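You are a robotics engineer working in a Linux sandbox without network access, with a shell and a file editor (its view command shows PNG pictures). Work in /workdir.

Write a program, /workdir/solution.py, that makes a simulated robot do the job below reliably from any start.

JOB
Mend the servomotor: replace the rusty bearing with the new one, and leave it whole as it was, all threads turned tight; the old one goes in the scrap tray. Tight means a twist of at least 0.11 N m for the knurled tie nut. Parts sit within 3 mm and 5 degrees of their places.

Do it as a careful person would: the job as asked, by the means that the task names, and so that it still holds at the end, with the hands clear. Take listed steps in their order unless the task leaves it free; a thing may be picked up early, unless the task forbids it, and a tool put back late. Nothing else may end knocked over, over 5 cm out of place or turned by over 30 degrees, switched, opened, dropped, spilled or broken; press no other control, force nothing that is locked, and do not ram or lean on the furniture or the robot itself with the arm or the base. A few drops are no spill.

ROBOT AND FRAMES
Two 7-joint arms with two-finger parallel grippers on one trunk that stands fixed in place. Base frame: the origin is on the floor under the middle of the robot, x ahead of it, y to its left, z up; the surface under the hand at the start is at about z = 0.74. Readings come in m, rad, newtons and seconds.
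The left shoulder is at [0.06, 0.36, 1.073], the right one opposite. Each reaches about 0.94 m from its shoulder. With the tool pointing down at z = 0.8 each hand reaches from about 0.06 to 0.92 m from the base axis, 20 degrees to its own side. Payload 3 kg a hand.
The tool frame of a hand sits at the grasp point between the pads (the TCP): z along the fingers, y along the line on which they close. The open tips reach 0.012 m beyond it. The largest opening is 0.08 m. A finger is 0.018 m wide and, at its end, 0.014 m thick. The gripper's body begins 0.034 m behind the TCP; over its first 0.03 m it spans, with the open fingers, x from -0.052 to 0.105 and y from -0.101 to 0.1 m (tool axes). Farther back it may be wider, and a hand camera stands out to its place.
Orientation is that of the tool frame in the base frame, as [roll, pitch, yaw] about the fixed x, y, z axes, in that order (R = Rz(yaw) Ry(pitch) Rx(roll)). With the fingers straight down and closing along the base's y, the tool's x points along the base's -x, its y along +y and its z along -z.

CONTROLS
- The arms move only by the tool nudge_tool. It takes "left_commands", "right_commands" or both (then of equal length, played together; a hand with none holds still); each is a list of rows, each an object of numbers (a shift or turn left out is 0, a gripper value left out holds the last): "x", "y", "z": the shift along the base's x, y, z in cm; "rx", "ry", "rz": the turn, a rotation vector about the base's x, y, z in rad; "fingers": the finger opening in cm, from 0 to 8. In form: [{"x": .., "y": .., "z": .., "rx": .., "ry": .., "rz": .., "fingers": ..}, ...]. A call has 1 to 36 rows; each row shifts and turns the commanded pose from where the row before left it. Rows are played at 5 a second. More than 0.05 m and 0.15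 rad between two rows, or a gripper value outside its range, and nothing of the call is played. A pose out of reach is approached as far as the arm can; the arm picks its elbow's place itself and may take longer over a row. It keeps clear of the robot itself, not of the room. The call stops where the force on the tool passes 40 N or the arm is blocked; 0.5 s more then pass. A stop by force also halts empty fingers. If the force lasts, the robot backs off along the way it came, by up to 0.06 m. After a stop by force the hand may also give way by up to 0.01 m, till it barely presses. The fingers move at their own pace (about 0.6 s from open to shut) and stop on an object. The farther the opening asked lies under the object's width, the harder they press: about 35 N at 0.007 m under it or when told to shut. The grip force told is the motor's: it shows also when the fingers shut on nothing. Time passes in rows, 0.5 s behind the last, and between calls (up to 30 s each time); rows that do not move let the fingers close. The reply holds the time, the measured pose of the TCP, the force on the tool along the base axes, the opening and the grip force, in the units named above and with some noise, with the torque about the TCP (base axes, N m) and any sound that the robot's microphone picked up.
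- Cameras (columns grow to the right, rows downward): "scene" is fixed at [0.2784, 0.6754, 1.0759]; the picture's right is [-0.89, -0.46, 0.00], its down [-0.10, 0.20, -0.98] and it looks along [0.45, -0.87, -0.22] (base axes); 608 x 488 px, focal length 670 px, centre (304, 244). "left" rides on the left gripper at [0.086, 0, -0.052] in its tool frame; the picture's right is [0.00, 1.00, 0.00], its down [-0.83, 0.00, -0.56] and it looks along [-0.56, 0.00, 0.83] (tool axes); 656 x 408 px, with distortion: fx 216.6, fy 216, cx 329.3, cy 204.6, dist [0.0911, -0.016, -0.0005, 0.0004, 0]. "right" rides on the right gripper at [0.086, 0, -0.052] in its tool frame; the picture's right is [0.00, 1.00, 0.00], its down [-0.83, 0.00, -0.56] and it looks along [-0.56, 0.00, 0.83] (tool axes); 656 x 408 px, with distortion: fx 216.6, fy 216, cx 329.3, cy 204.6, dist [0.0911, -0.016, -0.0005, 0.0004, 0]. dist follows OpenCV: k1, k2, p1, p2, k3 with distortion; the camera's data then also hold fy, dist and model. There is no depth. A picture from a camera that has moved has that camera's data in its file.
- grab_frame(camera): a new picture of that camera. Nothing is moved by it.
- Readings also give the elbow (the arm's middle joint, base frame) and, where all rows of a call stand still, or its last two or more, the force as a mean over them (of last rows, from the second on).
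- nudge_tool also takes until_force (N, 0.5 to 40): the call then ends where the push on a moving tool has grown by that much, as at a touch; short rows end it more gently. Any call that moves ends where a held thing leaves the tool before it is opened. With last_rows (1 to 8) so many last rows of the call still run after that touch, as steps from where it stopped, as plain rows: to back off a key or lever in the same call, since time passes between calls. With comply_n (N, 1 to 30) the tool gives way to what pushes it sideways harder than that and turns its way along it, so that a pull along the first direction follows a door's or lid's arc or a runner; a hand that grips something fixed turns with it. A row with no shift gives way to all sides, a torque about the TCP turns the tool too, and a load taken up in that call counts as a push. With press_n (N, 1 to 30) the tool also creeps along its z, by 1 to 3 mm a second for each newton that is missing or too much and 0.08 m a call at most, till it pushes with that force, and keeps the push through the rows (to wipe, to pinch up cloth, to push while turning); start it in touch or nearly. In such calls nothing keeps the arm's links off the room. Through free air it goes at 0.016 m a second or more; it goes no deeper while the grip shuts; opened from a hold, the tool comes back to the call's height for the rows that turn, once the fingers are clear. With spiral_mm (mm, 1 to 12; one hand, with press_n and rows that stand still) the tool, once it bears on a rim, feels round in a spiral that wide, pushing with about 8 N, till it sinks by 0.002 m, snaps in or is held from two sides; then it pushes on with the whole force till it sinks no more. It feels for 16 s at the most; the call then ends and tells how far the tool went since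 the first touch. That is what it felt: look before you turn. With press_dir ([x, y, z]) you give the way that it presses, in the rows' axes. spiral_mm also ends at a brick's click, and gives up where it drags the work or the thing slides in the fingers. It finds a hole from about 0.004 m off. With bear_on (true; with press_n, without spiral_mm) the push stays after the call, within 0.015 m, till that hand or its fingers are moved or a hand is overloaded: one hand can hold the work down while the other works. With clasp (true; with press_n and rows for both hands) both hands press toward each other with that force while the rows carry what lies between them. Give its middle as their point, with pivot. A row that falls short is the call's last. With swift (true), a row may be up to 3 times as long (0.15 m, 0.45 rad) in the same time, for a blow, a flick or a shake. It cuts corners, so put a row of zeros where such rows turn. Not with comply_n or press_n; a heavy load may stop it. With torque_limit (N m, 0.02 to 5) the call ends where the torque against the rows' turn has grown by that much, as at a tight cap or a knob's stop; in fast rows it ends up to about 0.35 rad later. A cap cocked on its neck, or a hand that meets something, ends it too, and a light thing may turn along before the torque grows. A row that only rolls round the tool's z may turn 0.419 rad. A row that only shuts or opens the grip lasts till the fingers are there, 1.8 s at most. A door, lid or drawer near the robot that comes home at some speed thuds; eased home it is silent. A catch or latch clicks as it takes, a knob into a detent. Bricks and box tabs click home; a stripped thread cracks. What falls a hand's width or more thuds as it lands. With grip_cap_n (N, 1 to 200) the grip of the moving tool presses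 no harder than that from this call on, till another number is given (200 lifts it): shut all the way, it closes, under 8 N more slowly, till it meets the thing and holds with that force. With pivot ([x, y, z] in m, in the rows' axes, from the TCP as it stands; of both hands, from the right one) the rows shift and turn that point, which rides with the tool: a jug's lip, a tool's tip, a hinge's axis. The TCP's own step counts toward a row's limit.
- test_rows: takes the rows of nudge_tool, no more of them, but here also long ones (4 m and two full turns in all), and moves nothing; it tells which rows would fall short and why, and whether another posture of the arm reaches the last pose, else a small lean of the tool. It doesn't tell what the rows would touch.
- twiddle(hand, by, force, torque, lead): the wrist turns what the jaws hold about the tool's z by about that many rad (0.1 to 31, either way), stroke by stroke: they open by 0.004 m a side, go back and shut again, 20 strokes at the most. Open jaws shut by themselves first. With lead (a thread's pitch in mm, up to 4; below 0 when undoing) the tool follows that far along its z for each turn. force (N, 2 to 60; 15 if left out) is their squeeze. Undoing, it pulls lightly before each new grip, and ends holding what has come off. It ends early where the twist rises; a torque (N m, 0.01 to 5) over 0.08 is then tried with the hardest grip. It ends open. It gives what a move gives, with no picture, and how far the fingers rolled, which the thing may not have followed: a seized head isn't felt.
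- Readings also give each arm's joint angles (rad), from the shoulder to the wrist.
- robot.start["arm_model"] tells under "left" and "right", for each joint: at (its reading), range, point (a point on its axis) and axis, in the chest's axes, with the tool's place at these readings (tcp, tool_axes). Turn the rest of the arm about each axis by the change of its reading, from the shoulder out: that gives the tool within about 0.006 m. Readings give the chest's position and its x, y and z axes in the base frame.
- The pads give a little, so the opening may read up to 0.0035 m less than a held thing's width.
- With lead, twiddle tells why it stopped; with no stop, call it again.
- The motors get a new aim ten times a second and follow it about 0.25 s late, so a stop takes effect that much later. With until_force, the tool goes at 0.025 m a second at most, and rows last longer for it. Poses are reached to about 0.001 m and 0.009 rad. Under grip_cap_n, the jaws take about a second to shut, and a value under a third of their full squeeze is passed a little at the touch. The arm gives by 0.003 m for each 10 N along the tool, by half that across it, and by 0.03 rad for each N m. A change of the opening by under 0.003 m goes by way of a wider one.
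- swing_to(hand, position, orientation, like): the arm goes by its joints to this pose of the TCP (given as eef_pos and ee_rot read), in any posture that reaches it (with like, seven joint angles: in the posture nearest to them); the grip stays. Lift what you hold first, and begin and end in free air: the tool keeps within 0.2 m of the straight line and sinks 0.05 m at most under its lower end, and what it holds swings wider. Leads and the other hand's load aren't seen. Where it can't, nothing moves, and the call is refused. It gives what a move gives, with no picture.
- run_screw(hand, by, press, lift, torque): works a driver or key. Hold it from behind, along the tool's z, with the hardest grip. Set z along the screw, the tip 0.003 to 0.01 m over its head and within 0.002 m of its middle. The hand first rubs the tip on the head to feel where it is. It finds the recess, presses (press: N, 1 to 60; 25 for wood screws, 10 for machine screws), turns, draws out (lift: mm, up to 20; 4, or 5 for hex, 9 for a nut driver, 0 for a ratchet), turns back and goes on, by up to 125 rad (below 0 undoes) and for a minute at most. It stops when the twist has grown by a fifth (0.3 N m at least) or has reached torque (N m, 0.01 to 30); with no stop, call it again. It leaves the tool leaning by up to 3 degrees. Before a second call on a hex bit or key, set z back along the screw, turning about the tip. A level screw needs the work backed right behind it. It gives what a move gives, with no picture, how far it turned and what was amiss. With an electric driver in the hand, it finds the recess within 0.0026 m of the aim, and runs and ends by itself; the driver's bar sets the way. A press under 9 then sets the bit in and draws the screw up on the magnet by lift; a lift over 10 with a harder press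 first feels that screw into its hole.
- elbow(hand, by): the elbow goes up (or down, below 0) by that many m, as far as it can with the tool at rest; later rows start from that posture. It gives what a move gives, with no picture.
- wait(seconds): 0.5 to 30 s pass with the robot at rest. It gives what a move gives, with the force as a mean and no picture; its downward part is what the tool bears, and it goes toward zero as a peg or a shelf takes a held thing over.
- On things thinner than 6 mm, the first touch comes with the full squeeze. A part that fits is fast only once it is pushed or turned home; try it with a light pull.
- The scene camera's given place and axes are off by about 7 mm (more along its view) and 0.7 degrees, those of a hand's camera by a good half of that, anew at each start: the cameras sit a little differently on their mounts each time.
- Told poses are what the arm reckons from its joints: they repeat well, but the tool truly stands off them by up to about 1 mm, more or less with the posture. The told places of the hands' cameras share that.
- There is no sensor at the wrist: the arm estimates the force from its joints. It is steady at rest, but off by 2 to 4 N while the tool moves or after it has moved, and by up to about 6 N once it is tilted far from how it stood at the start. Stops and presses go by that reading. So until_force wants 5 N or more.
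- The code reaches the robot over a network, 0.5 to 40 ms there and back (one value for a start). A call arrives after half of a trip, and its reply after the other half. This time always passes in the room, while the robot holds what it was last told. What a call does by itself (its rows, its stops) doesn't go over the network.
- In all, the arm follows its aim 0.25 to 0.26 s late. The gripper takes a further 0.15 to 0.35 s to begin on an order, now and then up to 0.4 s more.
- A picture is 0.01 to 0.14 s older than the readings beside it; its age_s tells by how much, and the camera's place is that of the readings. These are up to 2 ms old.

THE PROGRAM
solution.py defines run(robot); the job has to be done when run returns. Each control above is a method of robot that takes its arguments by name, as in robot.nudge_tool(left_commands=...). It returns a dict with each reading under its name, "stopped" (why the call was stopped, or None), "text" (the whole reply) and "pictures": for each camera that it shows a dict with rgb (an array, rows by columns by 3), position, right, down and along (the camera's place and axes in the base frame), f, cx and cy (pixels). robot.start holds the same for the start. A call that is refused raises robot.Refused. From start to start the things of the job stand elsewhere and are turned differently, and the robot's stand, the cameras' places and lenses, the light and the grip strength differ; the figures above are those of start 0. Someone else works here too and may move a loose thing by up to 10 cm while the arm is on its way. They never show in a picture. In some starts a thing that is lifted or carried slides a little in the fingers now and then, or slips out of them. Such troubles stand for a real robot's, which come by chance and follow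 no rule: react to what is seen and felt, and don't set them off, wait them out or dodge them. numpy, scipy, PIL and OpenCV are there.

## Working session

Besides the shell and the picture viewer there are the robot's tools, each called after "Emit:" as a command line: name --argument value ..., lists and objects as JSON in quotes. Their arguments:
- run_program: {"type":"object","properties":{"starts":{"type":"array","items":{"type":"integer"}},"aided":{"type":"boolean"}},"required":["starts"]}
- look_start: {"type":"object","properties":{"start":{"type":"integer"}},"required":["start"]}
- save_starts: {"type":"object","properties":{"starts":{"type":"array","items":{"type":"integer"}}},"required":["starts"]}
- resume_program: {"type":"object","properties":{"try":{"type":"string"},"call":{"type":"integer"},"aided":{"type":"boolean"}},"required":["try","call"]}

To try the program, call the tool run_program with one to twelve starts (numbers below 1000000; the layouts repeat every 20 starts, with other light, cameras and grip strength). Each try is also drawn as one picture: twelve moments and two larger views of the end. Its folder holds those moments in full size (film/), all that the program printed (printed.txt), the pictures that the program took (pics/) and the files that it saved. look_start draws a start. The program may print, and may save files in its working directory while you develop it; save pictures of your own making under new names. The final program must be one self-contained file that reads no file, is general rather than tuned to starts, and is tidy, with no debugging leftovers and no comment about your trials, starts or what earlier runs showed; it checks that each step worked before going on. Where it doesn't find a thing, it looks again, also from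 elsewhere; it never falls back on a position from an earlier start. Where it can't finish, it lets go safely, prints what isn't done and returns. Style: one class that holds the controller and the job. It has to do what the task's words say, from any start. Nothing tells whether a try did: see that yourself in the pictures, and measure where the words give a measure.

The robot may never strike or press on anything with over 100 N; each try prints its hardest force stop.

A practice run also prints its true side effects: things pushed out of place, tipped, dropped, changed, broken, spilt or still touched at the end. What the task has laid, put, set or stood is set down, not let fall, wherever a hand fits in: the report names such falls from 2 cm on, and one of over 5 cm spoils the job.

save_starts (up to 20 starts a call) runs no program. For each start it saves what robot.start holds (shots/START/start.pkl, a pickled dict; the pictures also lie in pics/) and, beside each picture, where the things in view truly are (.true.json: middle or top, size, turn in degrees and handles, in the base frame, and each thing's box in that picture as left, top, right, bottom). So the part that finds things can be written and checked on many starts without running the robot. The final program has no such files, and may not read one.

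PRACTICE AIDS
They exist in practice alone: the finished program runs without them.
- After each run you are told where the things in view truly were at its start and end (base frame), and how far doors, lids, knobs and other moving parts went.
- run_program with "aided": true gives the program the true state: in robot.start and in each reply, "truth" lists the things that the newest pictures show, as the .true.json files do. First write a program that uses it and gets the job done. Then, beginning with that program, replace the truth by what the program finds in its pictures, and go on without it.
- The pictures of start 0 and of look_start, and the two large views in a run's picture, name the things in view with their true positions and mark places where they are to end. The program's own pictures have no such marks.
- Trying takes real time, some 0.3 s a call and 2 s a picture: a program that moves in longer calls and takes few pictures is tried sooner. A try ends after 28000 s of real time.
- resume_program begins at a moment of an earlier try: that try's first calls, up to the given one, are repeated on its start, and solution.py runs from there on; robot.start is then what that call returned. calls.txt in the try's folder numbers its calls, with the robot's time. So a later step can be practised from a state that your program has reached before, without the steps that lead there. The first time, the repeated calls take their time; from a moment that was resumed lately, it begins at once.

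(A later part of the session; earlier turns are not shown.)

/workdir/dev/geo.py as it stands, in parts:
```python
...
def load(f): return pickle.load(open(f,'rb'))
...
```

```bash
cd /workdir; cat dev/e3.py dev/e4.py| head -80; python - <<'E'
import pickle
d=pickle.load(open('runs/014_start0/a6.pkl','rb'))
print(d['read']['text'][:1500]); print([k for k in d['read']]); print([k for k in d['now']])
E
```

```text
def run(robot):
    d=Dev(robot,'left')
    m=np.array([0.5283,-0.060,0]); b=np.array([0.62,0.268,0]); sy=np.radians(-71); by=np.radians(-100)
    def onb(u,v,z): return b+[u*np.cos(by)-v*np.sin(by),u*np.sin(by)+v*np.cos(by),z]
    diag=sy+np.radians(135)-np.pi
    Z=np.array([0,0,1.])
    d.move(onb(0.07,-0.004,0.90),down(0))
    d.goto(onb(0.07,-0.004,0.785),down(0))
    d.snap('q0',truth=['pulley','board'])
    d.dz(-0.03,step=0.002,until_force=6)
    d.snap('q1',truth=['pulley','board'])
    d.grip(0.035)
    d.snap('q2',truth=['pulley','board'])
    d.dz(0.12,step=0.04)
    n1=m+0.0332*np.array([np.cos(diag),np.sin(diag),0])
    d.move(n1+Z*0.89,down(-0.6),f=0.03)
    d.goto(n1+Z*0.865,down(-0.6))
    d.snap('q3',truth=['nut'])
    d.goto(n1+Z*0.839,down(-0.6),step=0.01)
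    d.snap('q4',truth=['nut'])
    d.call('twiddle',hand='left',by=-3.0,force=30,lead=-1.0)
    d.snap('q5',truth=['nut','stand'])
    d.call('twiddle',hand='left',by=-6.28,force=15,lead=-1.0)
    d.snap('q6',truth=['nut','stand'])
    d.call('twiddle',hand='left',by=-31,force=15,lead=-1.0)
    d.snap('q7',truth=['nut','stand'])
def run(robot):
    d=Dev(robot,'left')
    for i in range(6):
        r=d.call('twiddle',hand='left',by=-31,force=15,lead=-0.8)
        d.snap(f'r{i}',truth=['nut','rotor'])
        if r['left_grasp_force']>3: break
    d.dz(0.005)
    d.snap(f'r7',truth=['nut','rotor'])
    d.dz(0.02)
    d.snap(f'r8',truth=['nut','rotor'])
time: 17.6
left_eef_pos: [0.6712, -0.03, 0.8433]
left_ee_rot: [3.141, 0.002, 0.822]
left_force: [-0.1, 0.2, 2.9]
left_mean force: [-0.17, 0.3, 2.62]
left_moment: [0.02, -0.15, 0.14]
left_grip_width: 0.0187
left_grasp_force: 35.1
left_joint angles: [0.209, 0.888, 0.475, 1.417, -0.45, 0.944, -1.52]
left_elbow: [0.337, 0.263, 1.2148]
right_eef_pos: [0.45, -0.4501, 1.0503]
right_ee_rot: [3.142, 0.0, -3.142]
right_force: [0.6, 1.8, 1.7]
right_mean force: [0.36, 1.59, 1.66]
right_moment: [-0.36, 0.18, 0.0]
right_grip_width: 0.08
right_grasp_force: 0.0
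right_joint angles: [-0.082, -0.431, -0.14, 2.567, -0.07, 1.002, -0.173]
right_elbow: [0.0009, -0.367, 1.3939]
left joints allow a turn about the tool's z of: [2.269, -4.189]
chest position: [0.0001, -0.0001, 1.073]
chest axes: [[1.0, 0.0, 0.0], [0.0, 1.0, 0.0], [0.0, 0.0, 1.0]]
['stopped', 'text', 'time', 'left_eef_pos', 'left_ee_rot', 'left_force', 'left_mean force', 'left_moment', 'left_grip_width', 'left_grasp_force', 'left_joint angles', 'left_elbow', 'right_eef_pos', 'right_ee_rot', 'right_force', 'right_mean force', 'right_moment', 'right_grip_width', 'right_grasp_force', 'right_joint angles', 'right_elbow', "left joints allow a turn about the tool's z of", 'chest position', 'chest axes', 'truth']
['stopped', 'text', 'taken', 'truth']
```

```bash
cd /workdir; python - <<'E'
import json,glob,numpy as np,pickle
np.set_printoptions(precision=3,suppress=True)
for s in range(20):
    T={}
    for f in sorted(glob.glob(f'shots/{s}/pics/*.true.json')):
        for t in json.load(open(f))['things']:
            if 'centre' in t: T.setdefault(t['name'],t)
    m=np.array(T['motor service stand']['centre'][:2]); b=np.array(T['motor parts board']['centre'][:2]); n=np.array(T['new bearing']['centre'][:2])
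    tr=np.array(T['scrap tray']['centre'][:2])
    o=[f"{k[:10]}:{np.array(v['centre'])},{v.get('top_z',v.get('foot_top_z'))}"+(f" sz{v['size']} y{v['yaw']} t{v['tilt']}" if 'leaf' in k else '') for k,v in T.items() if not any(w in k for w in('motor ','nut','pulley','bearing','tray')) or 'leaf' in k]
    print(s,m,T['motor service stand']['yaw'],b,'d_new %.3f'%np.linalg.norm(n-m),'tray',tr,'%.3f'%np.linalg.norm(tr-m),o)
st=pickle.load(open('shots/0/start.pkl','rb'))
for j in st['arm_model']['left']['joints']: print(j)
print(st.keys())
E
```

```text
0 [ 0.671 -0.03 ] -88.0 [0.669 0.24 ] d_new 0.208 tray [ 0.666 -0.265] 0.235 ['blue shop :[0.619 0.482 0.756],0.793']
1 [ 0.57  -0.133] -135.0 [0.598 0.183] d_new 0.257 tray [ 0.63  -0.347] 0.222 ['blue shop :[0.568 0.432 0.756],0.793']
2 [ 0.636 -0.041] -136.0 [0.587 0.271] d_new 0.265 tray [ 0.628 -0.241] 0.200 []
3 [ 0.528 -0.06 ] -71.0 [0.62  0.268] d_new 0.271 tray [ 0.596 -0.253] 0.205 ['servomotor:[0.884 0.036 0.873],[0.74, 1.005] sz[0.42, 0.193, 0.265] y-87.0 t0']
4 [ 0.608 -0.118] -133.0 [0.701 0.147] d_new 0.195 tray [ 0.685 -0.308] 0.205 ['blue shop :[0.669 0.432 0.756],0.793']
5 [ 0.658 -0.057] -79.0 [0.636 0.246] d_new 0.246 tray [ 0.658 -0.231] 0.174 ['blue shop :[0.618 0.532 0.756],0.793']
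6 [0.607 0.103] -49.0 [0.646 0.391] d_new 0.203 tray [ 0.651 -0.15 ] 0.257 []
7 [ 0.574 -0.028] -21.0 [0.639 0.261] d_new 0.206 tray [ 0.643 -0.244] 0.227 ['blue shop :[0.619 0.532 0.756],0.793', 'servomotor:[0.933 0.041 0.873],[0.74, 1.005] sz[0.42, 0.193, 0.265] y-88.0 t0']
8 [ 0.672 -0.086] -105.0 [0.65  0.213] d_new 0.228 tray [ 0.667 -0.307] 0.221 ['blue shop :[0.618 0.482 0.756],0.793', 'servomotor:[ 0.926 -0.007  0.873],[0.74, 1.005] sz[0.42, 0.193, 0.265] y-94.0 t0', 'yellow dus:[0.888 0.493 0.754],0.787']
9 [ 0.56  -0.025] -86.0 [0.606 0.292] d_new 0.274 tray [ 0.595 -0.229] 0.207 ['servomotor:[ 0.892 -0.003  0.873],[0.74, 1.005] sz[0.42, 0.193, 0.265] y-92.0 t0']
10 [ 0.504 -0.055] -68.0 [0.609 0.294] d_new 0.279 tray [ 0.636 -0.26 ] 0.244 ['servomotor:[0.882 0.013 0.873],[0.74, 1.005] sz[0.42, 0.193, 0.265] y-92.0 t0']
11 [ 0.617 -0.104] -88.0 [0.615 0.25 ] d_new 0.310 tray [ 0.636 -0.314] 0.211 ['servomotor:[ 0.882 -0.029  0.873],[0.74, 1.005] sz[0.42, 0.193, 0.265] y-89.0 t0']
12 [ 0.616 -0.015] -104.0 [0.649 0.293] d_new 0.222 tray [ 0.676 -0.264] 0.256 ['blue shop :[0.619 0.532 0.756],0.793']
13 [ 0.572 -0.114] -58.0 [0.703 0.19 ] d_new 0.242 tray [ 0.787 -0.112] 0.215 ['blue shop :[0.669 0.432 0.756],0.793']
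14 [0.578 0.083] -113.0 [0.666 0.319] d_new 0.162 tray [ 0.665 -0.211] 0.307 []
15 [ 0.655 -0.021] -77.0 [0.653 0.317] d_new 0.270 tray [ 0.653 -0.202] 0.181 []
16 [ 0.617 -0.052] -94.0 [0.591 0.18 ] d_new 0.195 tray [ 0.671 -0.227] 0.183 ['blue shop :[0.569 0.432 0.756],0.793', 'servomotor:[ 0.859 -0.068  0.873],[0.74, 1.005] sz[0.42, 0.193, 0.265] y-91.0 t0']
17 [0.537 0.103] -74.0 [0.62  0.346] d_new 0.170 tray [ 0.624 -0.182] 0.298 ['blue shop :[0.568 0.582 0.756],0.793']
18 [ 0.54  -0.081] -151.0 [0.591 0.242] d_new 0.282 tray [ 0.624 -0.309] 0.243 ['servomotor:[ 0.875 -0.053  0.873],[0.74, 1.005] sz[0.42, 0.193, 0.265] y-85.0 t0', 'blue shop :[0.568 0.482 0.756],0.793']
19 [0.487 0.087] -63.0 [0.605 0.336] d_new 0.186 tray [ 0.603 -0.209] 0.318 ['blue shop :[0.568 0.582 0.756],0.793', 'servomotor:[0.875 0.075 0.873],[0.74, 1.005] sz[0.42, 0.193, 0.265] y-101.0 t0']Traceback (most recent call last):
  File "<stdin>", line 13, in <module>
KeyError: 'joints'
```

```bash
cd /workdir; python - <<'E'
import pickle,glob,json,numpy as np
st=pickle.load(open('shots/0/start.pkl','rb'))
print(str(st['arm_model'])[:1500]); print(st.keys())
for s in (0,1,2,4,5,6,7,8):
    for f in ('a0','a1','a7'):
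        d=pickle.load(open(f'runs/014_start{s}/{f}.pkl','rb'))
        l=[t for t in d['truth'] if 'servomotor' in t['name'] and 'centre' in t]
        if l: print(s,l[0]['centre'],l[0]['yaw'],[t['centre'] for t in d['truth'] if 'stand' in t['name']]); break
for s in range(20):
    st=pickle.load(open(f'shots/{s}/start.pkl','rb')); print(s,st['left_eef_pos'],st['left_ee_rot'],st['right_eef_pos'],st['right_ee_rot'],st['chest position'],st['pictures']['left']['rgb'].shape,st['pictures']['left']['f'])
E
```

```text
{'left': {'at': [0.14923, 0.00227, 0.07697, 2.1019, 0.0, 1.03777, 0.22637], 'range': [[-2.86234, 2.86234], [-1.72788, 1.72788], [-2.86234, 2.86234], [0.10472, 3.03687], [-2.86234, 2.86234], [-0.57596, 3.12414], [-3.64774, 2.07694]], 'point': [[0.06, 0.36, 0.0], [0.06, 0.36, 0.0], [0.0607, 0.3599, 0.316], [0.1411, 0.3414, 0.3158], [0.5042, 0.2578, 0.1916], [0.5042, 0.2578, 0.1916], [0.5899, 0.2381, 0.0846]], 'axis': [[0.0, 0.0, -1.0], [0.1486, 0.9889, 0.0], [-0.0023, 0.0003, -1.0], [0.2243, 0.9745, -0.0002], [-0.8391, 0.1932, 0.5085], [0.2242, 0.9745, -0.0002], [0.0005, 0.0001, 1.0]], 'slides': [False, False, False, False, False, False, False], 'tcp': [0.5899, 0.2381, -0.0154], 'tool_axes': [[-1.0, -0.0002, 0.0005], [-0.0002, 1.0, -0.0001], [-0.0005, -0.0001, -1.0]]}, 'right': {'at': [0.10437, -0.25709, 0.14347, 2.28062, 0.04049, 1.11527, 0.22462], 'range': [[-2.86234, 2.86234], [-1.72788, 1.72788], [-2.86234, 2.86234], [0.10472, 3.03687], [-2.86234, 2.86234], [-0.57596, 3.12414], [-3.64774, 2.07694]], 'point': [[0.06, -0.36, 0.0], [0.06, -0.36, 0.0], [-0.0199, -0.3684, 0.3056], [0.0574, -0.3484, 0.3264], [0.4282, -0.2599, 0.2317], [0.4282, -0.2599, 0.2317], [0.514, -0.2402, 0.1247]], 'axis': [[0.0, 0.0, 1.0], [-0.1042, 0.9946, 0.0], [-0.2528, -0.0265, 0.9672], [-0.2407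, 0.9699, -0.0364], [0.8756, 0.2008, -0.4394], [-0.2236, 0.9747, 0.0], [0.0006, 0.0002, -1.0]], 'slides': [False, False, False, False, False, False, False], 'tcp': [0.5141, -0.2402, 0.0247], 'tool_axes': [[-1.0,
dict_keys(['stopped', 'text', 'time', 'left_eef_pos', 'left_ee_rot', 'left_force', 'left_moment', 'left_grip_width', 'left_grasp_force', 'left_joint angles', 'left_elbow', 'right_eef_pos', 'right_ee_rot', 'right_force', 'right_moment', 'right_grip_width', 'right_grasp_force', 'right_joint angles', 'right_elbow', 'chest position', 'chest axes', 'pictures', 'arm_model'])
0 [0.92, -0.002, 0.873] -95.0 [[0.671, -0.03, 0.785]]
1 [0.89, -0.102, 0.873] -94.0 [[0.57, -0.133, 0.785]]
2 [0.891, 0.014, 0.873] -85.0 [[0.636, -0.041, 0.785]]
4 [0.954, -0.056, 0.873] -96.0 [[0.608, -0.118, 0.785]]
5 [0.935, 0.014, 0.873] -85.0 [[0.658, -0.057, 0.785]]
6 [0.935, 0.092, 0.873] -93.0 [[0.607, 0.103, 0.785]]
7 [0.933, 0.041, 0.873] -88.0 [[0.574, -0.028, 0.785]]
8 [0.926, -0.007, 0.873] -94.0 [[0.672, -0.086, 0.785]]
0 [0.5898, 0.2381, 1.0575] [-3.142, 0.0, 3.141] [0.5141, -0.2402, 1.0977] [-3.142, 0.0, -3.142] [0.0001, -0.0001, 1.073] (408, 656, 3) 216.6
1 [0.5099, 0.128, 1.0425] [-3.142, 0.0, -3.138] [0.4505, -0.3092, 1.0332] [3.142, 0.0, 3.141] [0.0001, -0.0, 1.073] (408, 656, 3) 216.6
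2 [0.5504, 0.1901, 1.0722] [-3.142, 0.0, -3.14] [0.569, -0.2603, 1.0711] [-3.141, 0.0, 3.141] [0.0, -0.0, 1.0732] (408, 656, 3) 216.6
3 [0.5037, 0.1103, 0.9963] [-3.142, 0.002, 3.14] [0.4688, -0.281, 1.0983] [-3.141, 0.0, -3.141] [0.0, -0.0001, 1.0731] (408, 656, 3) 216.6
4 [0.5473, 0.1676, 1.0419] [3.14, 0.0, 3.14] [0.5441, -0.3186, 1.0156] [3.141, 0.0, -3.141] [0.0, -0.0001, 1.0728] (408, 656, 3) 216.6
5 [0.5626, 0.2216, 1.0461] [3.141, 0.0, -3.14] [0.4814, -0.3112, 1.0149] [-3.141, -0.002, 3.141] [-0.0, -0.0002, 1.073] (408, 656, 3) 216.6
6 [0.4777, 0.2631, 1.0158] [3.142, 0.0, -3.14] [0.5824, -0.1538, 0.9971] [3.142, 0.0, 3.141] [0.0, -0.0, 1.073] (408, 656, 3) 216.6
7 [0.5994, 0.2785, 1.0187] [3.141, 0.0, 3.14] [0.5656, -0.2852, 1.0795] [3.14, 0.0, 3.139] [-0.0, -0.0002, 1.073] (408, 656, 3) 216.6
8 [0.6257, 0.2304, 1.0055] [3.141, 0.0, -3.142] [0.467, -0.3043, 1.0805] [3.141, 0.0, 3.141] [-0.0002, 0.0001, 1.0729] (408, 656, 3) 216.6
9 [0.4704, 0.2138, 1.088] [-3.142, 0.002, 3.14] [0.6077, -0.2294, 1.0305] [-3.142, 0.0, 3.142] [0.0, -0.0, 1.0729] (408, 656, 3) 216.6
10 [0.5425, 0.116, 1.0474] [-3.141, 0.0, -3.141] [0.6377, -0.2867, 1.0709] [-3.141, 0.0, -3.141] [-0.0001, -0.0, 1.0729] (408, 656, 3) 216.6
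11 [0.6378, 0.1319, 1.0675] [3.141, 0.0, -3.14] [0.5039, -0.3402, 1.032] [-3.141, -0.002, -3.142] [-0.0001, -0.0, 1.0729] (408, 656, 3) 216.6
12 [0.6258, 0.2936, 1.0871] [-3.142, 0.0, 3.141] [0.5097, -0.1964, 1.0324] [-3.141, -0.002, 3.14] [-0.0003, -0.0001, 1.0732] (408, 656, 3) 216.6
13 [0.5263, 0.1769, 1.0558] [-3.14, 0.0, -3.142] [0.5332, -0.2661, 1.0464] [3.142, 0.0, 3.141] [-0.0001, -0.0, 1.0729] (408, 656, 3) 216.6
14 [0.51, 0.2615, 1.0968] [3.142, 0.002, -3.141] [0.5281, -0.1127, 1.0382] [-3.141, 0.0, -3.141] [0.0001, 0.0001, 1.0728] (408, 656, 3) 216.6
15 [0.5052, 0.1576, 1.0653] [3.141, 0.0, -3.14] [0.4954, -0.2394, 1.0641] [3.141, 0.0, -3.142] [0.0001, -0.0002, 1.073] (408, 656, 3) 216.6
16 [0.5173, 0.1513, 0.9978] [-3.142, 0.0, -3.141] [0.5489, -0.294, 1.0754] [-3.141, 0.0, 3.141] [0.0, -0.0001, 1.073] (408, 656, 3) 216.6
17 [0.5261, 0.3816, 1.0939] [3.142, 0.0, 3.141] [0.6169, -0.2223, 1.0592] [-3.142, 0.0, 3.142] [-0.0002, -0.0001, 1.0731] (408, 656, 3) 216.6
18 [0.5749, 0.1401, 1.0459] [3.142, 0.001, -3.14] [0.4627, -0.3172, 1.0516] [-3.141, -0.002, -3.141] [-0.0001, -0.0001, 1.0729] (408, 656, 3) 216.6
19 [0.5279, 0.3467, 0.9966] [3.141, 0.0, -3.14] [0.6521, -0.1804, 0.9981] [3.14, 0.0, -3.14] [-0.0002, -0.0001, 1.0729] (408, 656, 3) 216.6
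```

View /workdir/runs/014_start0/film.png

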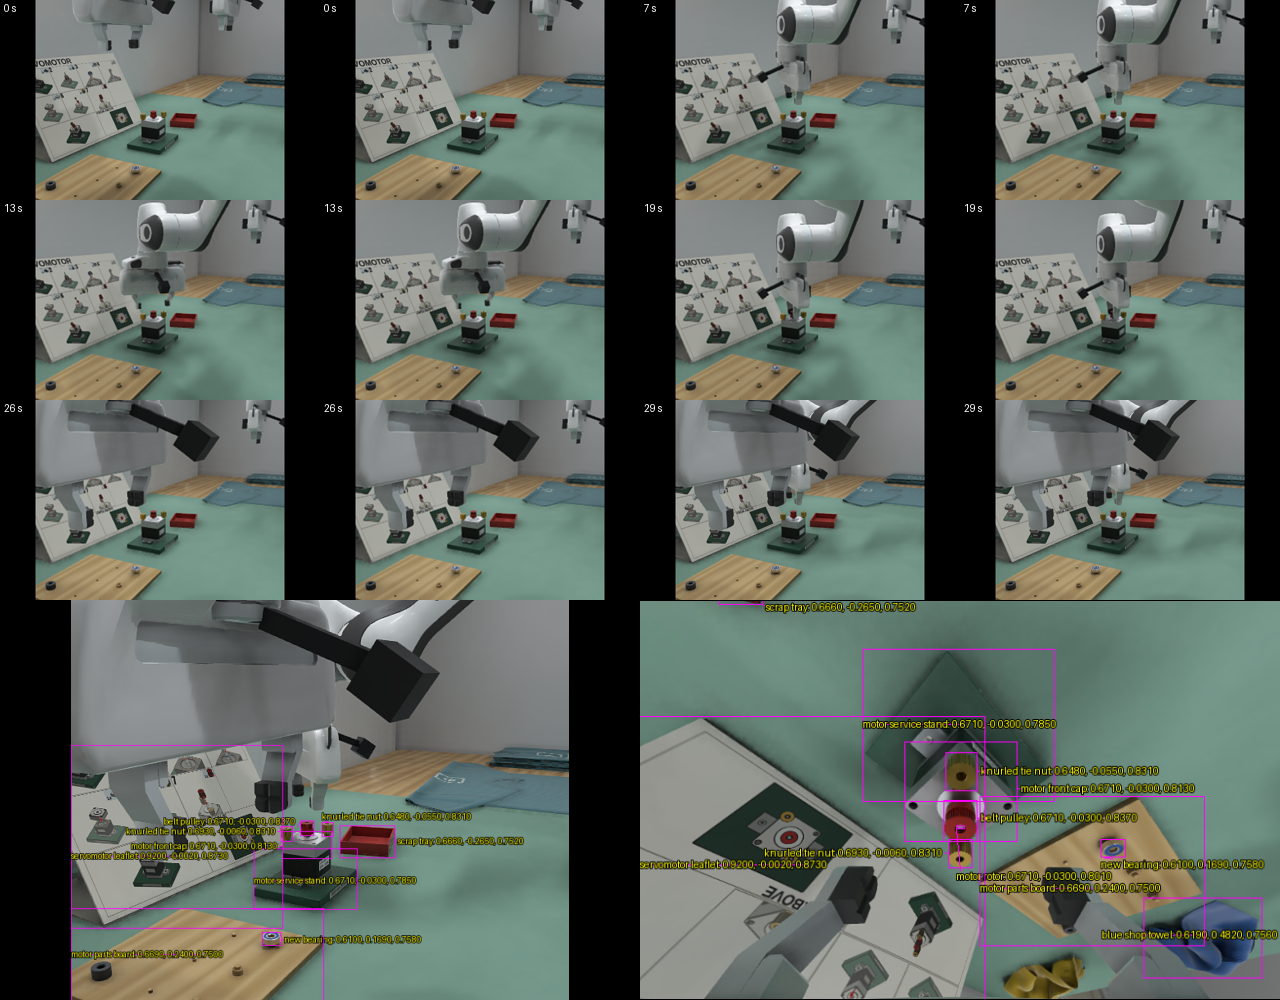

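```bash
cd /workdir; cat > dev/aided.py <<'E'
import math, pickle
import cv2, numpy as np
from scipy.spatial.transform import Rotation

UP = np.array([0.0, 0.0, 1.0])
TRAVEL = 0.885
LOG = open('log.txt', 'w')
def log(*a): print(*a, file=LOG, flush=True)
def say(*a): print(*a); log('##', *a)
def wrap(a, c=0.0, per=2*math.pi): return c + (a - c + per/2) % per - per/2
def attitude(yaw, pitch=0.0):
    return Rotation.from_euler('z', yaw).as_matrix() @ np.diag([-1., 1, -1]) @ Rotation.from_euler('y', pitch).as_matrix()
NAMES = dict(pulley='belt pulley', nut='knurled tie nut', cap='motor front cap', spacer='spacer', old='rusty', new='new bearing')
# height, grip height over the foot, opening, width
PART = dict(pulley=(.018, .015, .034, .019), nut=(.019, .017, .024, .016), cap=(.0215, .018, .08, .0577),
            spacer=(.006, .0135, .03, .0146), old=(.007, .0115, .036, .0205), new=(.007, .009, .036, .0205))

class Job:
    def __init__(s, robot):
        s.robot = robot; s.state = robot.start; s.hand = 'left'; s.n = 0; s.known = {}
        s.aim = {}
        for h in ('left', 'right'):
            s.hand = h; s.sync()
        s.note(robot.start)
    def note(s, r):
        for t in r.get('truth') or []:
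            pass
    def read(s, k): return s.state[s.hand + '_' + k]
    def pose(s): return np.array(s.read('eef_pos')), Rotation.from_euler('xyz', s.read('ee_rot')).as_matrix()
    def sync(s):
        p, R = s.pose()
        near = s.aim[s.hand][1] if s.hand in s.aim else 0.0
        yaw = wrap(math.atan2(-R[0, 1], R[1, 1]), near)
        s.aim[s.hand] = [p, yaw, math.atan2(-R[2, 0], -R[2, 2])*-1 if False else s.aim.get(s.hand, [0, 0, 0.0])[2], R]
    def call(s, name, tag='', **k):
        s.state = getattr(s.robot, name)(**k)
        L = s.state; p, R = s.pose()
        extra = [l[:170] for l in L['text'].split('\n') if not l.startswith(('left', 'right', 'chest', 'time', 'truth', 'stop'))]
        log(f"{name[:5]} {tag} { {a:b for a,b in k.items() if 'commands' not in a} } t={L['time']} p={(p*1000).round(1)} e={((p-s.aim[s.hand][0])*1000).round(1)} yaw={math.degrees(math.atan2(-R[0,1],R[1,1])):.1f} tilt={np.degrees(R[:2,2]).round(1)} F={s.read('force')} Mz={s.read('moment')[2]} w={s.read('grip_width')} g={s.read('grasp_force')} q7={s.read('joint angles')[6]} {str(L['stopped'] or '')[:130]} {extra or ''}")
        return L
    def rows(s, rows, tag='', **k): return s.call('nudge_tool', tag, **{s.hand + '_commands': rows}, **k)
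    def move(s, p=None, yaw=None, pitch=0.0, opening=None, pace=0.04, rest=0, tag='', **k):
        p0, y0, q0, R0 = s.aim[s.hand]
        p = p0 if p is None else np.array(p, float); yaw = y0 if yaw is None else yaw
        roll = np.linalg.norm(p - p0) < 0.004 and pitch == q0 == 0 and np.allclose(R0, attitude(y0), atol=1e-4) and np.allclose(p[:2], p0[:2])
        n = max(1, math.ceil(max(np.linalg.norm(p - p0)/pace, math.hypot(yaw - y0, pitch - q0)/(0.41 if roll else 0.13))))
        rows = []; R = R0
        for i in range(1, n + 1):
            Rn = attitude(y0 + (yaw - y0)*i/n, q0 + (pitch - q0)*i/n)
            rows.append(dict(zip(('x', 'y', 'z', 'rx', 'ry', 'rz'), [*(100*(p - p0)/n), *Rotation.from_matrix(Rn @ R.T).as_rotvec()]))); R = Rn
        if opening is not None: rows[0]['fingers'] = 100*opening
        rows += [{'z': 0}]*rest
        s.aim[s.hand] = [p, yaw, pitch, R]
        for i in range(0, len(rows), 36):
            s.rows(rows[i:i + 36], tag, **k)
            if s.state['stopped'] or 'press_n' in k:
                s.aim[s.hand][0] = s.pose()[0] if 'until_force' not in k and 'press_n' not in k else np.r_[p[:2], s.pose()[0][2]]
            if s.state['stopped']:
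                if 'until_force' not in k: say('STOP', tag, s.state['stopped'][:100]); s.aim[s.hand][1] = y0; s.sync()
                return False
        return True
    def height(s, z, **k): return s.move(np.r_[s.aim[s.hand][0][:2], z], **k)
    def grip(s, opening, **k): s.rows([{'fingers': 100*opening}], 'grip', **k); return s.read('grip_width')
    def look(s, tag, cam=None):
        cam = cam or s.hand
        r = s.robot.grab_frame(camera=cam); pic = dict(r['pictures'][cam])
        pic['png'] = cv2.imencode('.png', pic.pop('rgb'))[1]
        s.truth = [t for t in r.get('truth') or [] if 'centre' in t]
        pickle.dump(dict(pic=pic, hand=cam, read={k: v for k, v in s.state.items() if k not in ('pictures', 'truth')}, truth=s.truth), open(f'v{s.n:02d}_{tag}.pkl', 'wb'))
        log(f'LOOK v{s.n:02d}_{tag}'); s.n += 1
        for t in s.truth:
            if 'yaw' not in t or 'leaflet' in t['name']: continue
            key = t['name']
            if 'nut' not in key:
                old = s.known.get(key)
                if old and any(w in key for w in ('stand', 'board', 'tray')) and np.linalg.norm(np.subtract(old['centre'], t['centre'])) > 0.004: say('MOVED', tag, key, old['centre'], t['centre'], old['yaw'], t['yaw'])
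                s.known[key] = t
                if old == t or old and all(old[k] == t[k] for k in ('centre', 'yaw', 'tilt')): continue
            elif 'nut' not in tag: continue
            log('      T', key, t['centre'], t['yaw'], t['tilt'], t['foot_top_z'])
        p = s.pose()[0]; e = p - s.aim[s.hand][0]
        if cam == s.hand: s.aim[s.hand][0] = s.aim[s.hand][0] + e*(1 if np.linalg.norm(e) > 0.0015 else 0.5)
    def thing(s, word, near=None):
        c = [t for t in s.truth if word in t['name']] or [t for k, t in s.known.items() if word in k]
        return min(c, key=lambda t: 0 if near is None else np.linalg.norm(np.array(t['centre'][:2]) - near[:2]))
    def frame(s, word):
        t = s.thing(word); return np.array([*t['centre'][:2], math.radians(t['yaw'])])
    def at(s, word, u, v, z):
        x, y, a = s.frame(word)
        return np.array([x + u*math.cos(a) - v*math.sin(a), y + u*math.sin(a) + v*math.cos(a), z])
    def travel(s, p, yaw, opening=None):
        if s.aim[s.hand][0][2] < TRAVEL - 0.002: s.height(TRAVEL)
        s.move(np.r_[p[:2], max(TRAVEL, p[2])], yaw, opening=opening, rest=2 if p[2] >= TRAVEL else 0)
        if p[2] < TRAVEL: s.move(p, rest=2)
    def easy(s, yaw, per=math.pi): return wrap(yaw, -0.5 if s.hand == 'left' else 0.5, per)

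    def pick(s, kind, where, yaw, tag, touch=False):
        h, g, opening, width = PART[kind]
        for attempt in range(3):
            s.travel(where + UP*(g + 0.035), yaw, opening)
            s.look('pick_' + tag)
            t = s.thing(NAMES[kind], where); seen = np.array([*t['centre'][:2], t['foot_top_z'][0]])
            if t['tilt'] > 15 and t['tilt'] < 165: say('TILTED', tag, t); raise RuntimeError('tilted')
            if np.linalg.norm(seen - where) < 0.006: break
            say('ELSEWHERE', tag, where.round(3), seen); where = seen
        s.move(seen + UP*(g + 0.022), pace=0.02)
        if touch:
            s.grip(0.0195)
            s.height(seen[2] + g + 0.004, pace=0.01)
            s.height(seen[2] + g - 0.005, pace=0.0015, until_force=6, tag='feel')
            z = s.pose()[0][2]; say('feel', round(z, 4))
            s.height(z + 0.0006, rest=1)
        elif not s.height(seen[2] + g, pace=0.005, until_force=10, tag='down'): say('BUMP', tag, s.pose()[0])
        w = s.grip(0, grip_cap_n=200)
        s.offset = s.pose()[0][2] - seen[2]
        if abs(w - width) > 0.002: say('WIDTH', tag, w)
    def lift(s, kind, tag):
        z = s.aim[s.hand][0][2]
        s.height(z + 0.012, pace=0.004, tag='lift')
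        s.height(max(z + 0.02, min(z + 0.05, TRAVEL - 0.01)), pace=0.012, tag='lift')
        s.height(TRAVEL, rest=1)
        s.look('held_' + tag)
    def holds(s, kind): return abs(s.read('grip_width') - PART[kind][3]) < 0.003
    def bring(s, kind, target, yaw, tag):
        for attempt in range(3):
            s.travel(target() + UP*(s.offset + (0.012 if target()[2] > 0.8 else 0.03)), yaw())
            before = target(); s.look('over_' + tag)
            if not s.holds(kind): return False
            if np.linalg.norm(target() - before) < 0.004: break
        t = s.thing(NAMES[kind], s.pose()[0]); off = np.array([*t['centre'][:2], t['foot_top_z'][0]]) - s.pose()[0]
        log('   inhand', (off*1000).round(1), 'was', round(s.offset*1000, 1), 'tilt', t['tilt'])
        if np.linalg.norm(off + UP*s.offset) > 0.002 or t['tilt'] > 4: say('SLID', tag, (off*1000).round(1), round(s.offset*1000, 1), t['tilt'])
        s.offset = -off[2]; side = np.r_[off[:2], 0] if np.linalg.norm(off[:2]) > 0.0016 else 0
        s.move(target() - side + UP*(s.offset + 0.005), yaw(), pace=0.01)
        return True
    def let_go(s, kind, tag):
        s.grip(PART[kind][2]); s.height(s.aim[s.hand][0][2] + 0.035, pace=0.015, rest=1); s.look('put_' + tag)
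    def regain(s, kind, tag):
        say('LOST', tag, s.state['time'])
        p = s.aim[s.hand][0]
        s.move([0.55, np.clip(p[1], -0.1, 0.2), 1.0], 0.0, opening=0.08, rest=2); s.look('lost_' + tag); s.look('lostscene_' + tag, 'scene'); s.look('lost_' + tag)
        c = [t for t in s.truth if NAMES[kind] in t['name']]
        say('  lies', [(t['centre'], t['tilt']) for t in c])
        if kind == 'nut': c = [t for t in c if all(np.linalg.norm(np.array(t['centre'][:2]) - q[:2]) > 0.005 for k, q in s.nuts.items() if k != tag[:4])]
        if not c: raise RuntimeError('gone')
        s.pick(kind, np.array([*c[0]['centre'][:2], c[0]['foot_top_z'][0]]), s.easy(math.radians(c[0]['yaw']), math.pi/2), tag); s.lift(kind, tag)
    def park(s, kind, target, yaw, tag):
        while not s.bring(kind, target, yaw, tag): s.regain(kind, tag)
        s.height(target()[2] + s.offset - 0.004, pace=0.002, until_force=6, tag='setdown')
        log('   setdown', round((s.pose()[0][2] - s.offset - target()[2])*1000, 1))
        s.let_go(kind, tag)
    def slip_on(s, kind, target, seat, yaw, tag, force=7):
        while not s.bring(kind, target, yaw, tag): s.regain(kind, tag)
        for attempt in range(3):
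            s.height(seat + s.offset - 0.005, pace=0.003, until_force=7, tag='on')
            left = s.pose()[0][2] - s.offset - seat
            say(' on', tag, round(left*1000, 1))
            if left < force: break
            s.look('stuck_' + tag)
            s.move(press_n=8, spiral_mm=3, rest=2, tag='spiral'); s.aim[s.hand][0] = s.pose()[0]

    def span(s):
        lo, hi = -3.648, 2.077
        yaw = s.aim[s.hand][1] - s.read('joint angles')[6]
        return yaw + lo + 0.42, yaw + hi - 0.42
    def undo(s, k):
        a = math.radians(135 + 180*k); tag = f'nut{k}'
        stud = lambda z: s.at('stand', 0.0332*math.cos(a), 0.0332*math.sin(a), z)
        s.travel(stud(0.876), 0.0, 0.024); s.look('pick_' + tag)
        t = s.thing('nut', stud(0)); xy = np.array(t['centre'][:2]); lo, hi = s.span()
        s.move(np.r_[xy, 0.876]); s.move(yaw=lo, rest=1); s.look('pick_' + tag)
        s.move(np.r_[xy, 0.86]); 
        if not s.height(0.8425, pace=0.005, until_force=10): say('BUMP', tag)
        done = 0
        for i in range(14):
            s.grip(0, grip_cap_n=200)
            if i == 0: say('grip', s.read('grasp_force'))
            s.move(s.aim[s.hand][0] + UP*0.0006, hi, tag='undo'); done += hi - lo
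            if i < 2: s.look('turned_' + tag)
            if done > 43:
                z = s.aim[s.hand][0][2]
                if s.height(z + 0.008, pace=0.002, until_force=7, tag='pull'): break
                s.height(z)
            s.grip(0.024); s.move(np.r_[xy, 0.8425], lo, tag='back')
        else: raise RuntimeError('nut stuck')
        say(tag, 'off after', i + 1); s.offset = 0.843 - 0.827
        s.height(TRAVEL, pace=0.02); s.move(yaw=0.0, rest=1); s.look('held_' + tag)
    def moment(s, n=4):
        out = []
        for i in range(n): s.call('wait', seconds=0.5); out.append(s.read('moment')[2])
        return np.mean(out)
    def screw(s, k):
        a = math.radians(135 + 180*k); tag = f'nut{k}'
        stud = lambda z=0.831: s.at('stand', 0.0332*math.cos(a), 0.0332*math.sin(a), z)
        s.travel(stud(TRAVEL), 0.0); lo, hi = s.span(); s.move(yaw=hi)
        s.slip_on('nut', stud, 0.827, lambda: hi, tag + 'b', force=0.002)
        xy = s.aim[s.hand][0][:2].copy()
        for i in range(10):
            if i: s.grip(0, grip_cap_n=14)
            if i < 2: s.move(yaw=lo, press_n=4, grip_cap_n=14, tag='start')
            else: s.move(s.aim[s.hand][0] - UP*0.0006, lo, tag='run')
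            if i in (0, 1, 7, 8, 9): s.look('turned_' + tag)
            s.grip(0.024); s.height(0.8425); s.move(yaw=hi, tag='back')
        y0 = s.thing('nut', stud())['yaw']
        if k == 0:
            s.grip(0, grip_cap_n=200); m0 = s.moment()
            s.move(yaw=hi - 0.4, tag='tight'); s.move(yaw=hi - 0.8); m1 = s.moment(); s.look('tight_' + tag); y1 = s.thing('nut', stud())['yaw']
            s.move(yaw=hi - 1.6); m2 = s.moment()
            s.grip(0.024); m3 = s.moment(); s.look('tight_' + tag)
            say(' tighten M', np.round([m0, m1, m2, m3], 3), 'yaw', y0, y1, s.thing('nut', stud())['yaw'], 'stand', s.thing('stand')['yaw'])
        else:
            s.move(yaw=-0.5); s.grip(0, grip_cap_n=200)
            r = s.call('twiddle', hand='left', by=3.0, force=30, torque=0.16, lead=0.8); s.look('tight_' + tag)
            say(' twiddle', str(r['stopped'])[:90], [l[:150] for l in r['text'].split('\n') if not l.startswith(('left', 'right', 'chest', 'time', 'truth', 'stop'))], y0, s.thing('nut', stud())['yaw'])
            s.aim[s.hand][1] = s.read('joint angles')[6] + hi - 1.657; s.sync()
        s.height(0.878, pace=0.015, rest=1); s.look('put_' + tag)

    def run(s):
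        s.hand = 'right'; s.move([0.45, -0.42, 1.05], 0.0)
        s.hand = 'left'; s.move([0.53, 0.08, 1.03], 0.0, rest=2); s.look('survey', 'scene'); s.look('survey', 'right'); s.look('survey')
        for hand, sign in (('left', 1), ('right', -1)):
            s.hand = hand
            if hand == 'right': s.move(s.at('tray', 0, 0, 0.93), 0.0, rest=2); s.look('tray')
            for z, yaw, pitch in ((0.93, 0.0, 0), (0.875, 1.0, 0), (0.875, -0.5, 0), (0.875, -2.0, 0), (0.92, -3.0, 0), (0.885, -1.2, 0.45)):
                s.move(s.at('stand', 0, 0, z), yaw*sign, pitch, rest=2); s.look('cal')
            s.move(s.at('stand', 0, 0, 0.89), 0.0, opening=0 if hand == 'left' else None)
            if hand == 'left':
                s.height(0.866); s.grip(0); s.height(0.852, pace=0.0015, until_force=6); say('touch', s.pose()[0][2]); s.height(0.89)
                s.move(s.at('board', 0, 0, 0.91), 0.0, opening=0.08, rest=2); s.look('board')
            else: s.move([0.45, -0.42, 1.0], 0.0)
        s.hand = 'left'
        diag = lambda: s.easy(s.frame('stand')[2] + math.radians(135))
        square = lambda: s.easy(s.frame('stand')[2], math.pi/2)
        along = lambda: s.easy(s.frame('board')[2], math.pi/2)
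        wide = lambda: wrap(s.frame('board')[2] + math.pi/2, 0, math.pi)
        spot = dict(pulley=(0.035, -0.03), nut0=(-0.035, -0.025), nut1=(-0.035, 0.03), cap=(0.045, 0.055), spacer=(0.0, -0.09))
        on_board = lambda k: lambda: s.at('board', *spot[k], 0.749)
        axis = lambda z: lambda: s.at('stand', 0, 0, z)
        s.nuts = {f'nut{k}': s.at('stand', 0.0332*math.cos(math.radians(135 + 180*k)), 0.0332*math.sin(math.radians(135 + 180*k)), 0) for k in (0, 1)}
        s.pick('pulley', axis(0.828)(), diag(), 'pulley'); s.lift('pulley', 'pulley'); s.park('pulley', on_board('pulley'), wide, 'pulley')
        for k in (0, 1):
            s.undo(k); s.park('nut', on_board(f'nut{k}'), wide, f'nut{k}'); s.nuts[f'nut{k}'] = on_board(f'nut{k}')()
        s.pick('cap', axis(0.802)(), square(), 'cap'); s.lift('cap', 'cap'); s.park('cap', on_board('cap'), wide, 'cap')
        s.pick('spacer', axis(0.813)(), diag(), 'spacer', touch=True); s.lift('spacer', 'spacer'); s.park('spacer', on_board('spacer'), wide, 'spacer')
        s.travel(np.array([0.5, 0.35, 0.98]), 0.0); s.hand = 'right'
        s.pick('old', axis(0.806)(), diag(), 'old'); s.lift('old', 'old'); s.park('old', lambda: s.at('tray', 0, 0, 0.744), lambda: s.easy(s.frame('tray')[2] + math.pi/2), 'old')
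        s.travel(np.array([0.45, -0.42, 1.0]), 0.0); s.hand = 'left'
        s.pick('new', s.at('board', 0.07, -0.0608, 0.755), wide(), 'new'); s.lift('new', 'new'); s.slip_on('new', axis(0.844), 0.806, diag, 'new', 0.006); s.let_go('new', 'new')
        s.pick('spacer', on_board('spacer')(), wide(), 'spacerb'); s.lift('spacer', 'spacerb'); s.slip_on('spacer', axis(0.844), 0.813, diag, 'spacerb', 0.006); s.let_go('spacer', 'spacerb')
        s.pick('cap', on_board('cap')(), s.easy(s.frame('cap')[2], math.pi/2), 'capb'); s.lift('cap', 'capb'); s.slip_on('cap', axis(0.844), 0.802, square, 'capb', 0.003); s.let_go('cap', 'capb')
        for k in (0, 1):
            s.pick('nut', on_board(f'nut{k}')(), wide(), f'nut{k}b'); s.lift('nut', f'nut{k}b'); s.screw(k)
            s.nuts[f'nut{k}'] = s.pose()[0]
        s.pick('pulley', on_board('pulley')(), wide(), 'pulleyb'); s.lift('pulley', 'pulleyb'); s.slip_on('pulley', axis(0.844), 0.828, diag, 'pulleyb', 0.011)
        s.look('on_pulley')
        s.height(0.828 + s.offset - 0.008, pace=0.002, until_force=18, tag='press'); s.look('pressed_pulley')
        say(' pressed', round(1000*(s.pose()[0][2] - s.offset - 0.828), 1), s.thing('pulley')['foot_top_z'], [l for l in s.state['text'].split('\n') if 'heard' in l])
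        s.let_go('pulley', 'pulleyb'); s.grip(0); s.height(0.864); s.height(0.85, pace=0.0015, until_force=20, tag='press'); s.height(0.89, opening=0.08, rest=1); s.look('end')
        s.travel(np.array([0.5, 0.3, 1.0]), 0.0)
        say('done', s.state['time'])

def run(robot):
    try: Job(robot).run()
    except RuntimeError as e: say('FAILED', e)
E
cp dev/aided.py solution.py; python -c "import ast;ast.parse(open('solution.py').read())"
```

```text
(no output)
```

Emit:
run_program --starts '[8,4]' --aided true

```text
start 8: the program crashed; ended at 328 s after 213 calls; force stops 1, the hardest at 42 N; side effects: mr rotor is still touched; mr spacer is still touched; picture: runs/015_start8/film.png
truly, at the start (base frame, m): motor service stand middle [0.672, -0.086, 0.785], turned -105.0 degrees; new bearing middle [0.606, 0.132, 0.758], turned -78.0 degrees; motor front cap middle [0.672, -0.086, 0.813], turned -105.0 degrees; knurled tie nut middle [0.701, -0.069, 0.831], turned -105.0 degrees; knurled tie nut middle [0.643, -0.103, 0.831], turned -105.0 degrees; belt pulley middle [0.672, -0.086, 0.837], turned -105.0 degrees; scrap tray top [0.667, -0.307, 0.744], turned -96.0 degrees; motor parts board middle [0.65, 0.213, 0.75], turned -78.0 degrees; blue shop towel middle [0.618, 0.482, 0.756], its own corners [[0.639, 0.47, 0.741], [0.676, 0.535, 0.756], [0.671, 0.525, 0.763], [0.545, 0.396, 0.741]], 27% lying open; scrap tray middle [0.667, -0.307, 0.752], turned -96.0 degrees; servomotor leaflet middle [0.926, -0.007, 0.873], turned -94.0 degrees; yellow duster middle [0.888, 0.493, 0.754], its own corners [[0.79, 0.425, 0.754], [0.796, 0.495, 0.745], [0.997, 0.529, 0.741], [0.9, 0.428, 0.742]], 34% lying open
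truly, at the end (base frame, m): motor service stand middle [0.671, -0.085, 0.785], turned -106.0 degrees; motor rotor middle [0.569, 0.194, 0.791], turned -115.0 degrees; new bearing middle [0.606, 0.132, 0.758], turned -78.0 degrees; preload spacer middle [0.569, 0.192, 0.806], turned -113.0 degrees; motor front cap middle [0.714, 0.181, 0.76], turned -97.0 degrees; knurled tie nut middle [0.618, 0.242, 0.758], turned 139.0 degrees; knurled tie nut middle [0.674, 0.256, 0.758], turned 140.0 degrees; belt pulley middle [0.629, 0.175, 0.758], turned -127.0 degrees; rusty bearing middle [0.569, 0.193, 0.799], turned -113.0 degrees; scrap tray top [0.667, -0.307, 0.744], turned -96.0 degrees; motor parts board middle [0.65, 0.213, 0.75], turned -78.0 degrees; blue shop towel middle [0.618, 0.482, 0.756], its own corners [[0.639, 0.47, 0.741], [0.676, 0.535, 0.756], [0.671, 0.525, 0.763], [0.545, 0.396, 0.741]], 27% lying open; scrap tray middle [0.667, -0.307, 0.752], turned -96.0 degrees; servomotor leaflet middle [0.926, -0.007, 0.873], turned -94.0 degrees; yellow duster middle [0.888, 0.493, 0.754], its own corners [[0.79, 0.425, 0.754], [0.796, 0.495, 0.745], [0.997, 0.529, 0.741], [0.9, 0.428, 0.742]], 34% lying open
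touch 0.86
SLID pulley [  0.2   1.4 -17.6] 15.4 8
grip 23.2
nut0 off after 9
SLID nut0 [  0.4   2.1 -20.4] 16.0 7
grip 22.6
nut1 off after 9
SLID nut1 [  0.6   1.2 -18.6] 16.0 8
WIDTH cap 0.0664
SLID cap [  1.5   2.2 -28. ] 18.5 9
feel 0.8314
WIDTH spacer 0.0086
STOP  stopped in row 5 (left hand): the force on the tool passed its limit at 42 N (the readings are from 
LOST spacer 328.2
Traceback (most recent call last):
  File "solution.py", line 263, in run
    try: Job(robot).run()
         ~~~~~~~~~~~~~~^^
  File "solution.py", line 244, in run
    s.pick('spacer', axis(0.813)(), diag(), 'spacer', touch=True); s.lift('spacer', 'spacer'); s.park('spacer', on_board('spacer'), wide, 'spacer')
                                                                                               ~~~~~~^^^^^^^^^^^^^^^^^^^^^^^^^^^^^^^^^^^^^^^^^^^^^^
  File "solution.py", line 148, in park
    while not s.bring(kind, target, yaw, tag): s.regain(kind, tag)
                                               ~~~~~~~~^^^^^^^^^^^
  File "solution.py", line 141, in regain
    s.move([0.55, np.clip(p[1], -0.1, 0.2), 1.0], 0.0, opening=0.08, rest=2); s.look('lost_' + tag); s.look('lostscene_' + tag, 'scene'); s.look('lost_' + tag)
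    ~~~~~~^^^^^^^^^^^^^^^^^^^^^^^^^^^^^^^^^^^^^^^^^^^^^^^^^^^^^^^^^^^^^^^^^^
  File "solution.py", line 55, in move
    s.rows(rows[i:i + 36], tag, **k)
    ~~~~~~^^^^^^^^^^^^^^^^^^^^^^^^^^
  File "solution.py", line 41, in rows
    def rows(s, rows, tag='', **k): return s.call('nudge_tool', tag, **{s.hand + '_commands': rows}, **k)
                                           ~~~~~~^^^^^^^^^^^^^^^^^^^^^^^^^^^^^^^^^^^^^^^^^^^^^^^^^^^^^^^^
  File "solution.py", line 36, in call
    s.state = getattr(s.robot, name)(**k)
              ~~~~~~~~~~~~~~~~~~~~~~^^^^^
Refused: row 1 steps farther than a row can; nothing moved

start 4: the program ran to its end; ended at 733 s after 501 calls; force stops 0; side effects: none; picture: runs/015_start4/film.png
truly, at the start (base frame, m): motor service stand middle [0.608, -0.118, 0.785], turned -133.0 degrees; new bearing middle [0.646, 0.073, 0.758], turned -86.0 degrees; motor front cap middle [0.608, -0.118, 0.813], turned -133.0 degrees; knurled tie nut middle [0.642, -0.117, 0.831], turned -133.0 degrees; knurled tie nut middle [0.575, -0.119, 0.831], turned -133.0 degrees; belt pulley middle [0.608, -0.118, 0.837], turned -133.0 degrees; scrap tray top [0.685, -0.308, 0.744], turned -75.0 degrees; scrap tray middle [0.685, -0.308, 0.752], turned -75.0 degrees; motor parts board middle [0.701, 0.147, 0.75], turned -86.0 degrees; blue shop towel middle [0.669, 0.432, 0.756], its own corners [[0.689, 0.419, 0.741], [0.726, 0.484, 0.756], [0.721, 0.475, 0.763], [0.595, 0.346, 0.741]], 27% lying open
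truly, at the end (base frame, m): motor service stand middle [0.609, -0.117, 0.785], turned -134.0 degrees; motor rotor middle [0.609, -0.117, 0.801], turned -133.0 degrees; motor front cap middle [0.609, -0.118, 0.813], turned -135.0 degrees; knurled tie nut middle [0.642, -0.117, 0.831], turned 179.0 degrees; knurled tie nut middle [0.575, -0.118, 0.831], turned 166.0 degrees; belt pulley middle [0.609, -0.117, 0.837], turned -134.0 degrees; rusty bearing middle [0.685, -0.309, 0.747], turned -120.0 degrees; scrap tray top [0.686, -0.309, 0.744], turned -75.0 degrees; blue shop towel middle [0.669, 0.432, 0.756], its own corners [[0.689, 0.419, 0.741], [0.726, 0.484, 0.756], [0.721, 0.475, 0.763], [0.595, 0.346, 0.741]], 27% lying open; motor parts board middle [0.701, 0.146, 0.75], turned -86.0 degrees; scrap tray middle [0.686, -0.309, 0.752], turned -75.0 degrees
touch 0.858
grip 27.5
nut0 off after 9
grip 26.6
nut1 off after 9
feel 0.825
 on new 0.2
 on spacerb -0.4
 on capb 27.3
STOP spiral stopped in row 3 (left hand): it sank and bears again, or is held from two sides; the commanded pose
 on capb -0.5
 on nut0b -0.6
 tighten M [0.028 0.05  0.252 0.255] yaw -175.0 -179.0 179.0 stand -133.0
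 on nut1b 1.9
 twiddle the twist at the wrist rose to the torque asked for ['fingers rolled: 1.274', 'strokes: 2'] 168.0 166.0
 on pulleyb -0.4
 pressed -0.5 [0.828, 0.846] []
done 733.2
```

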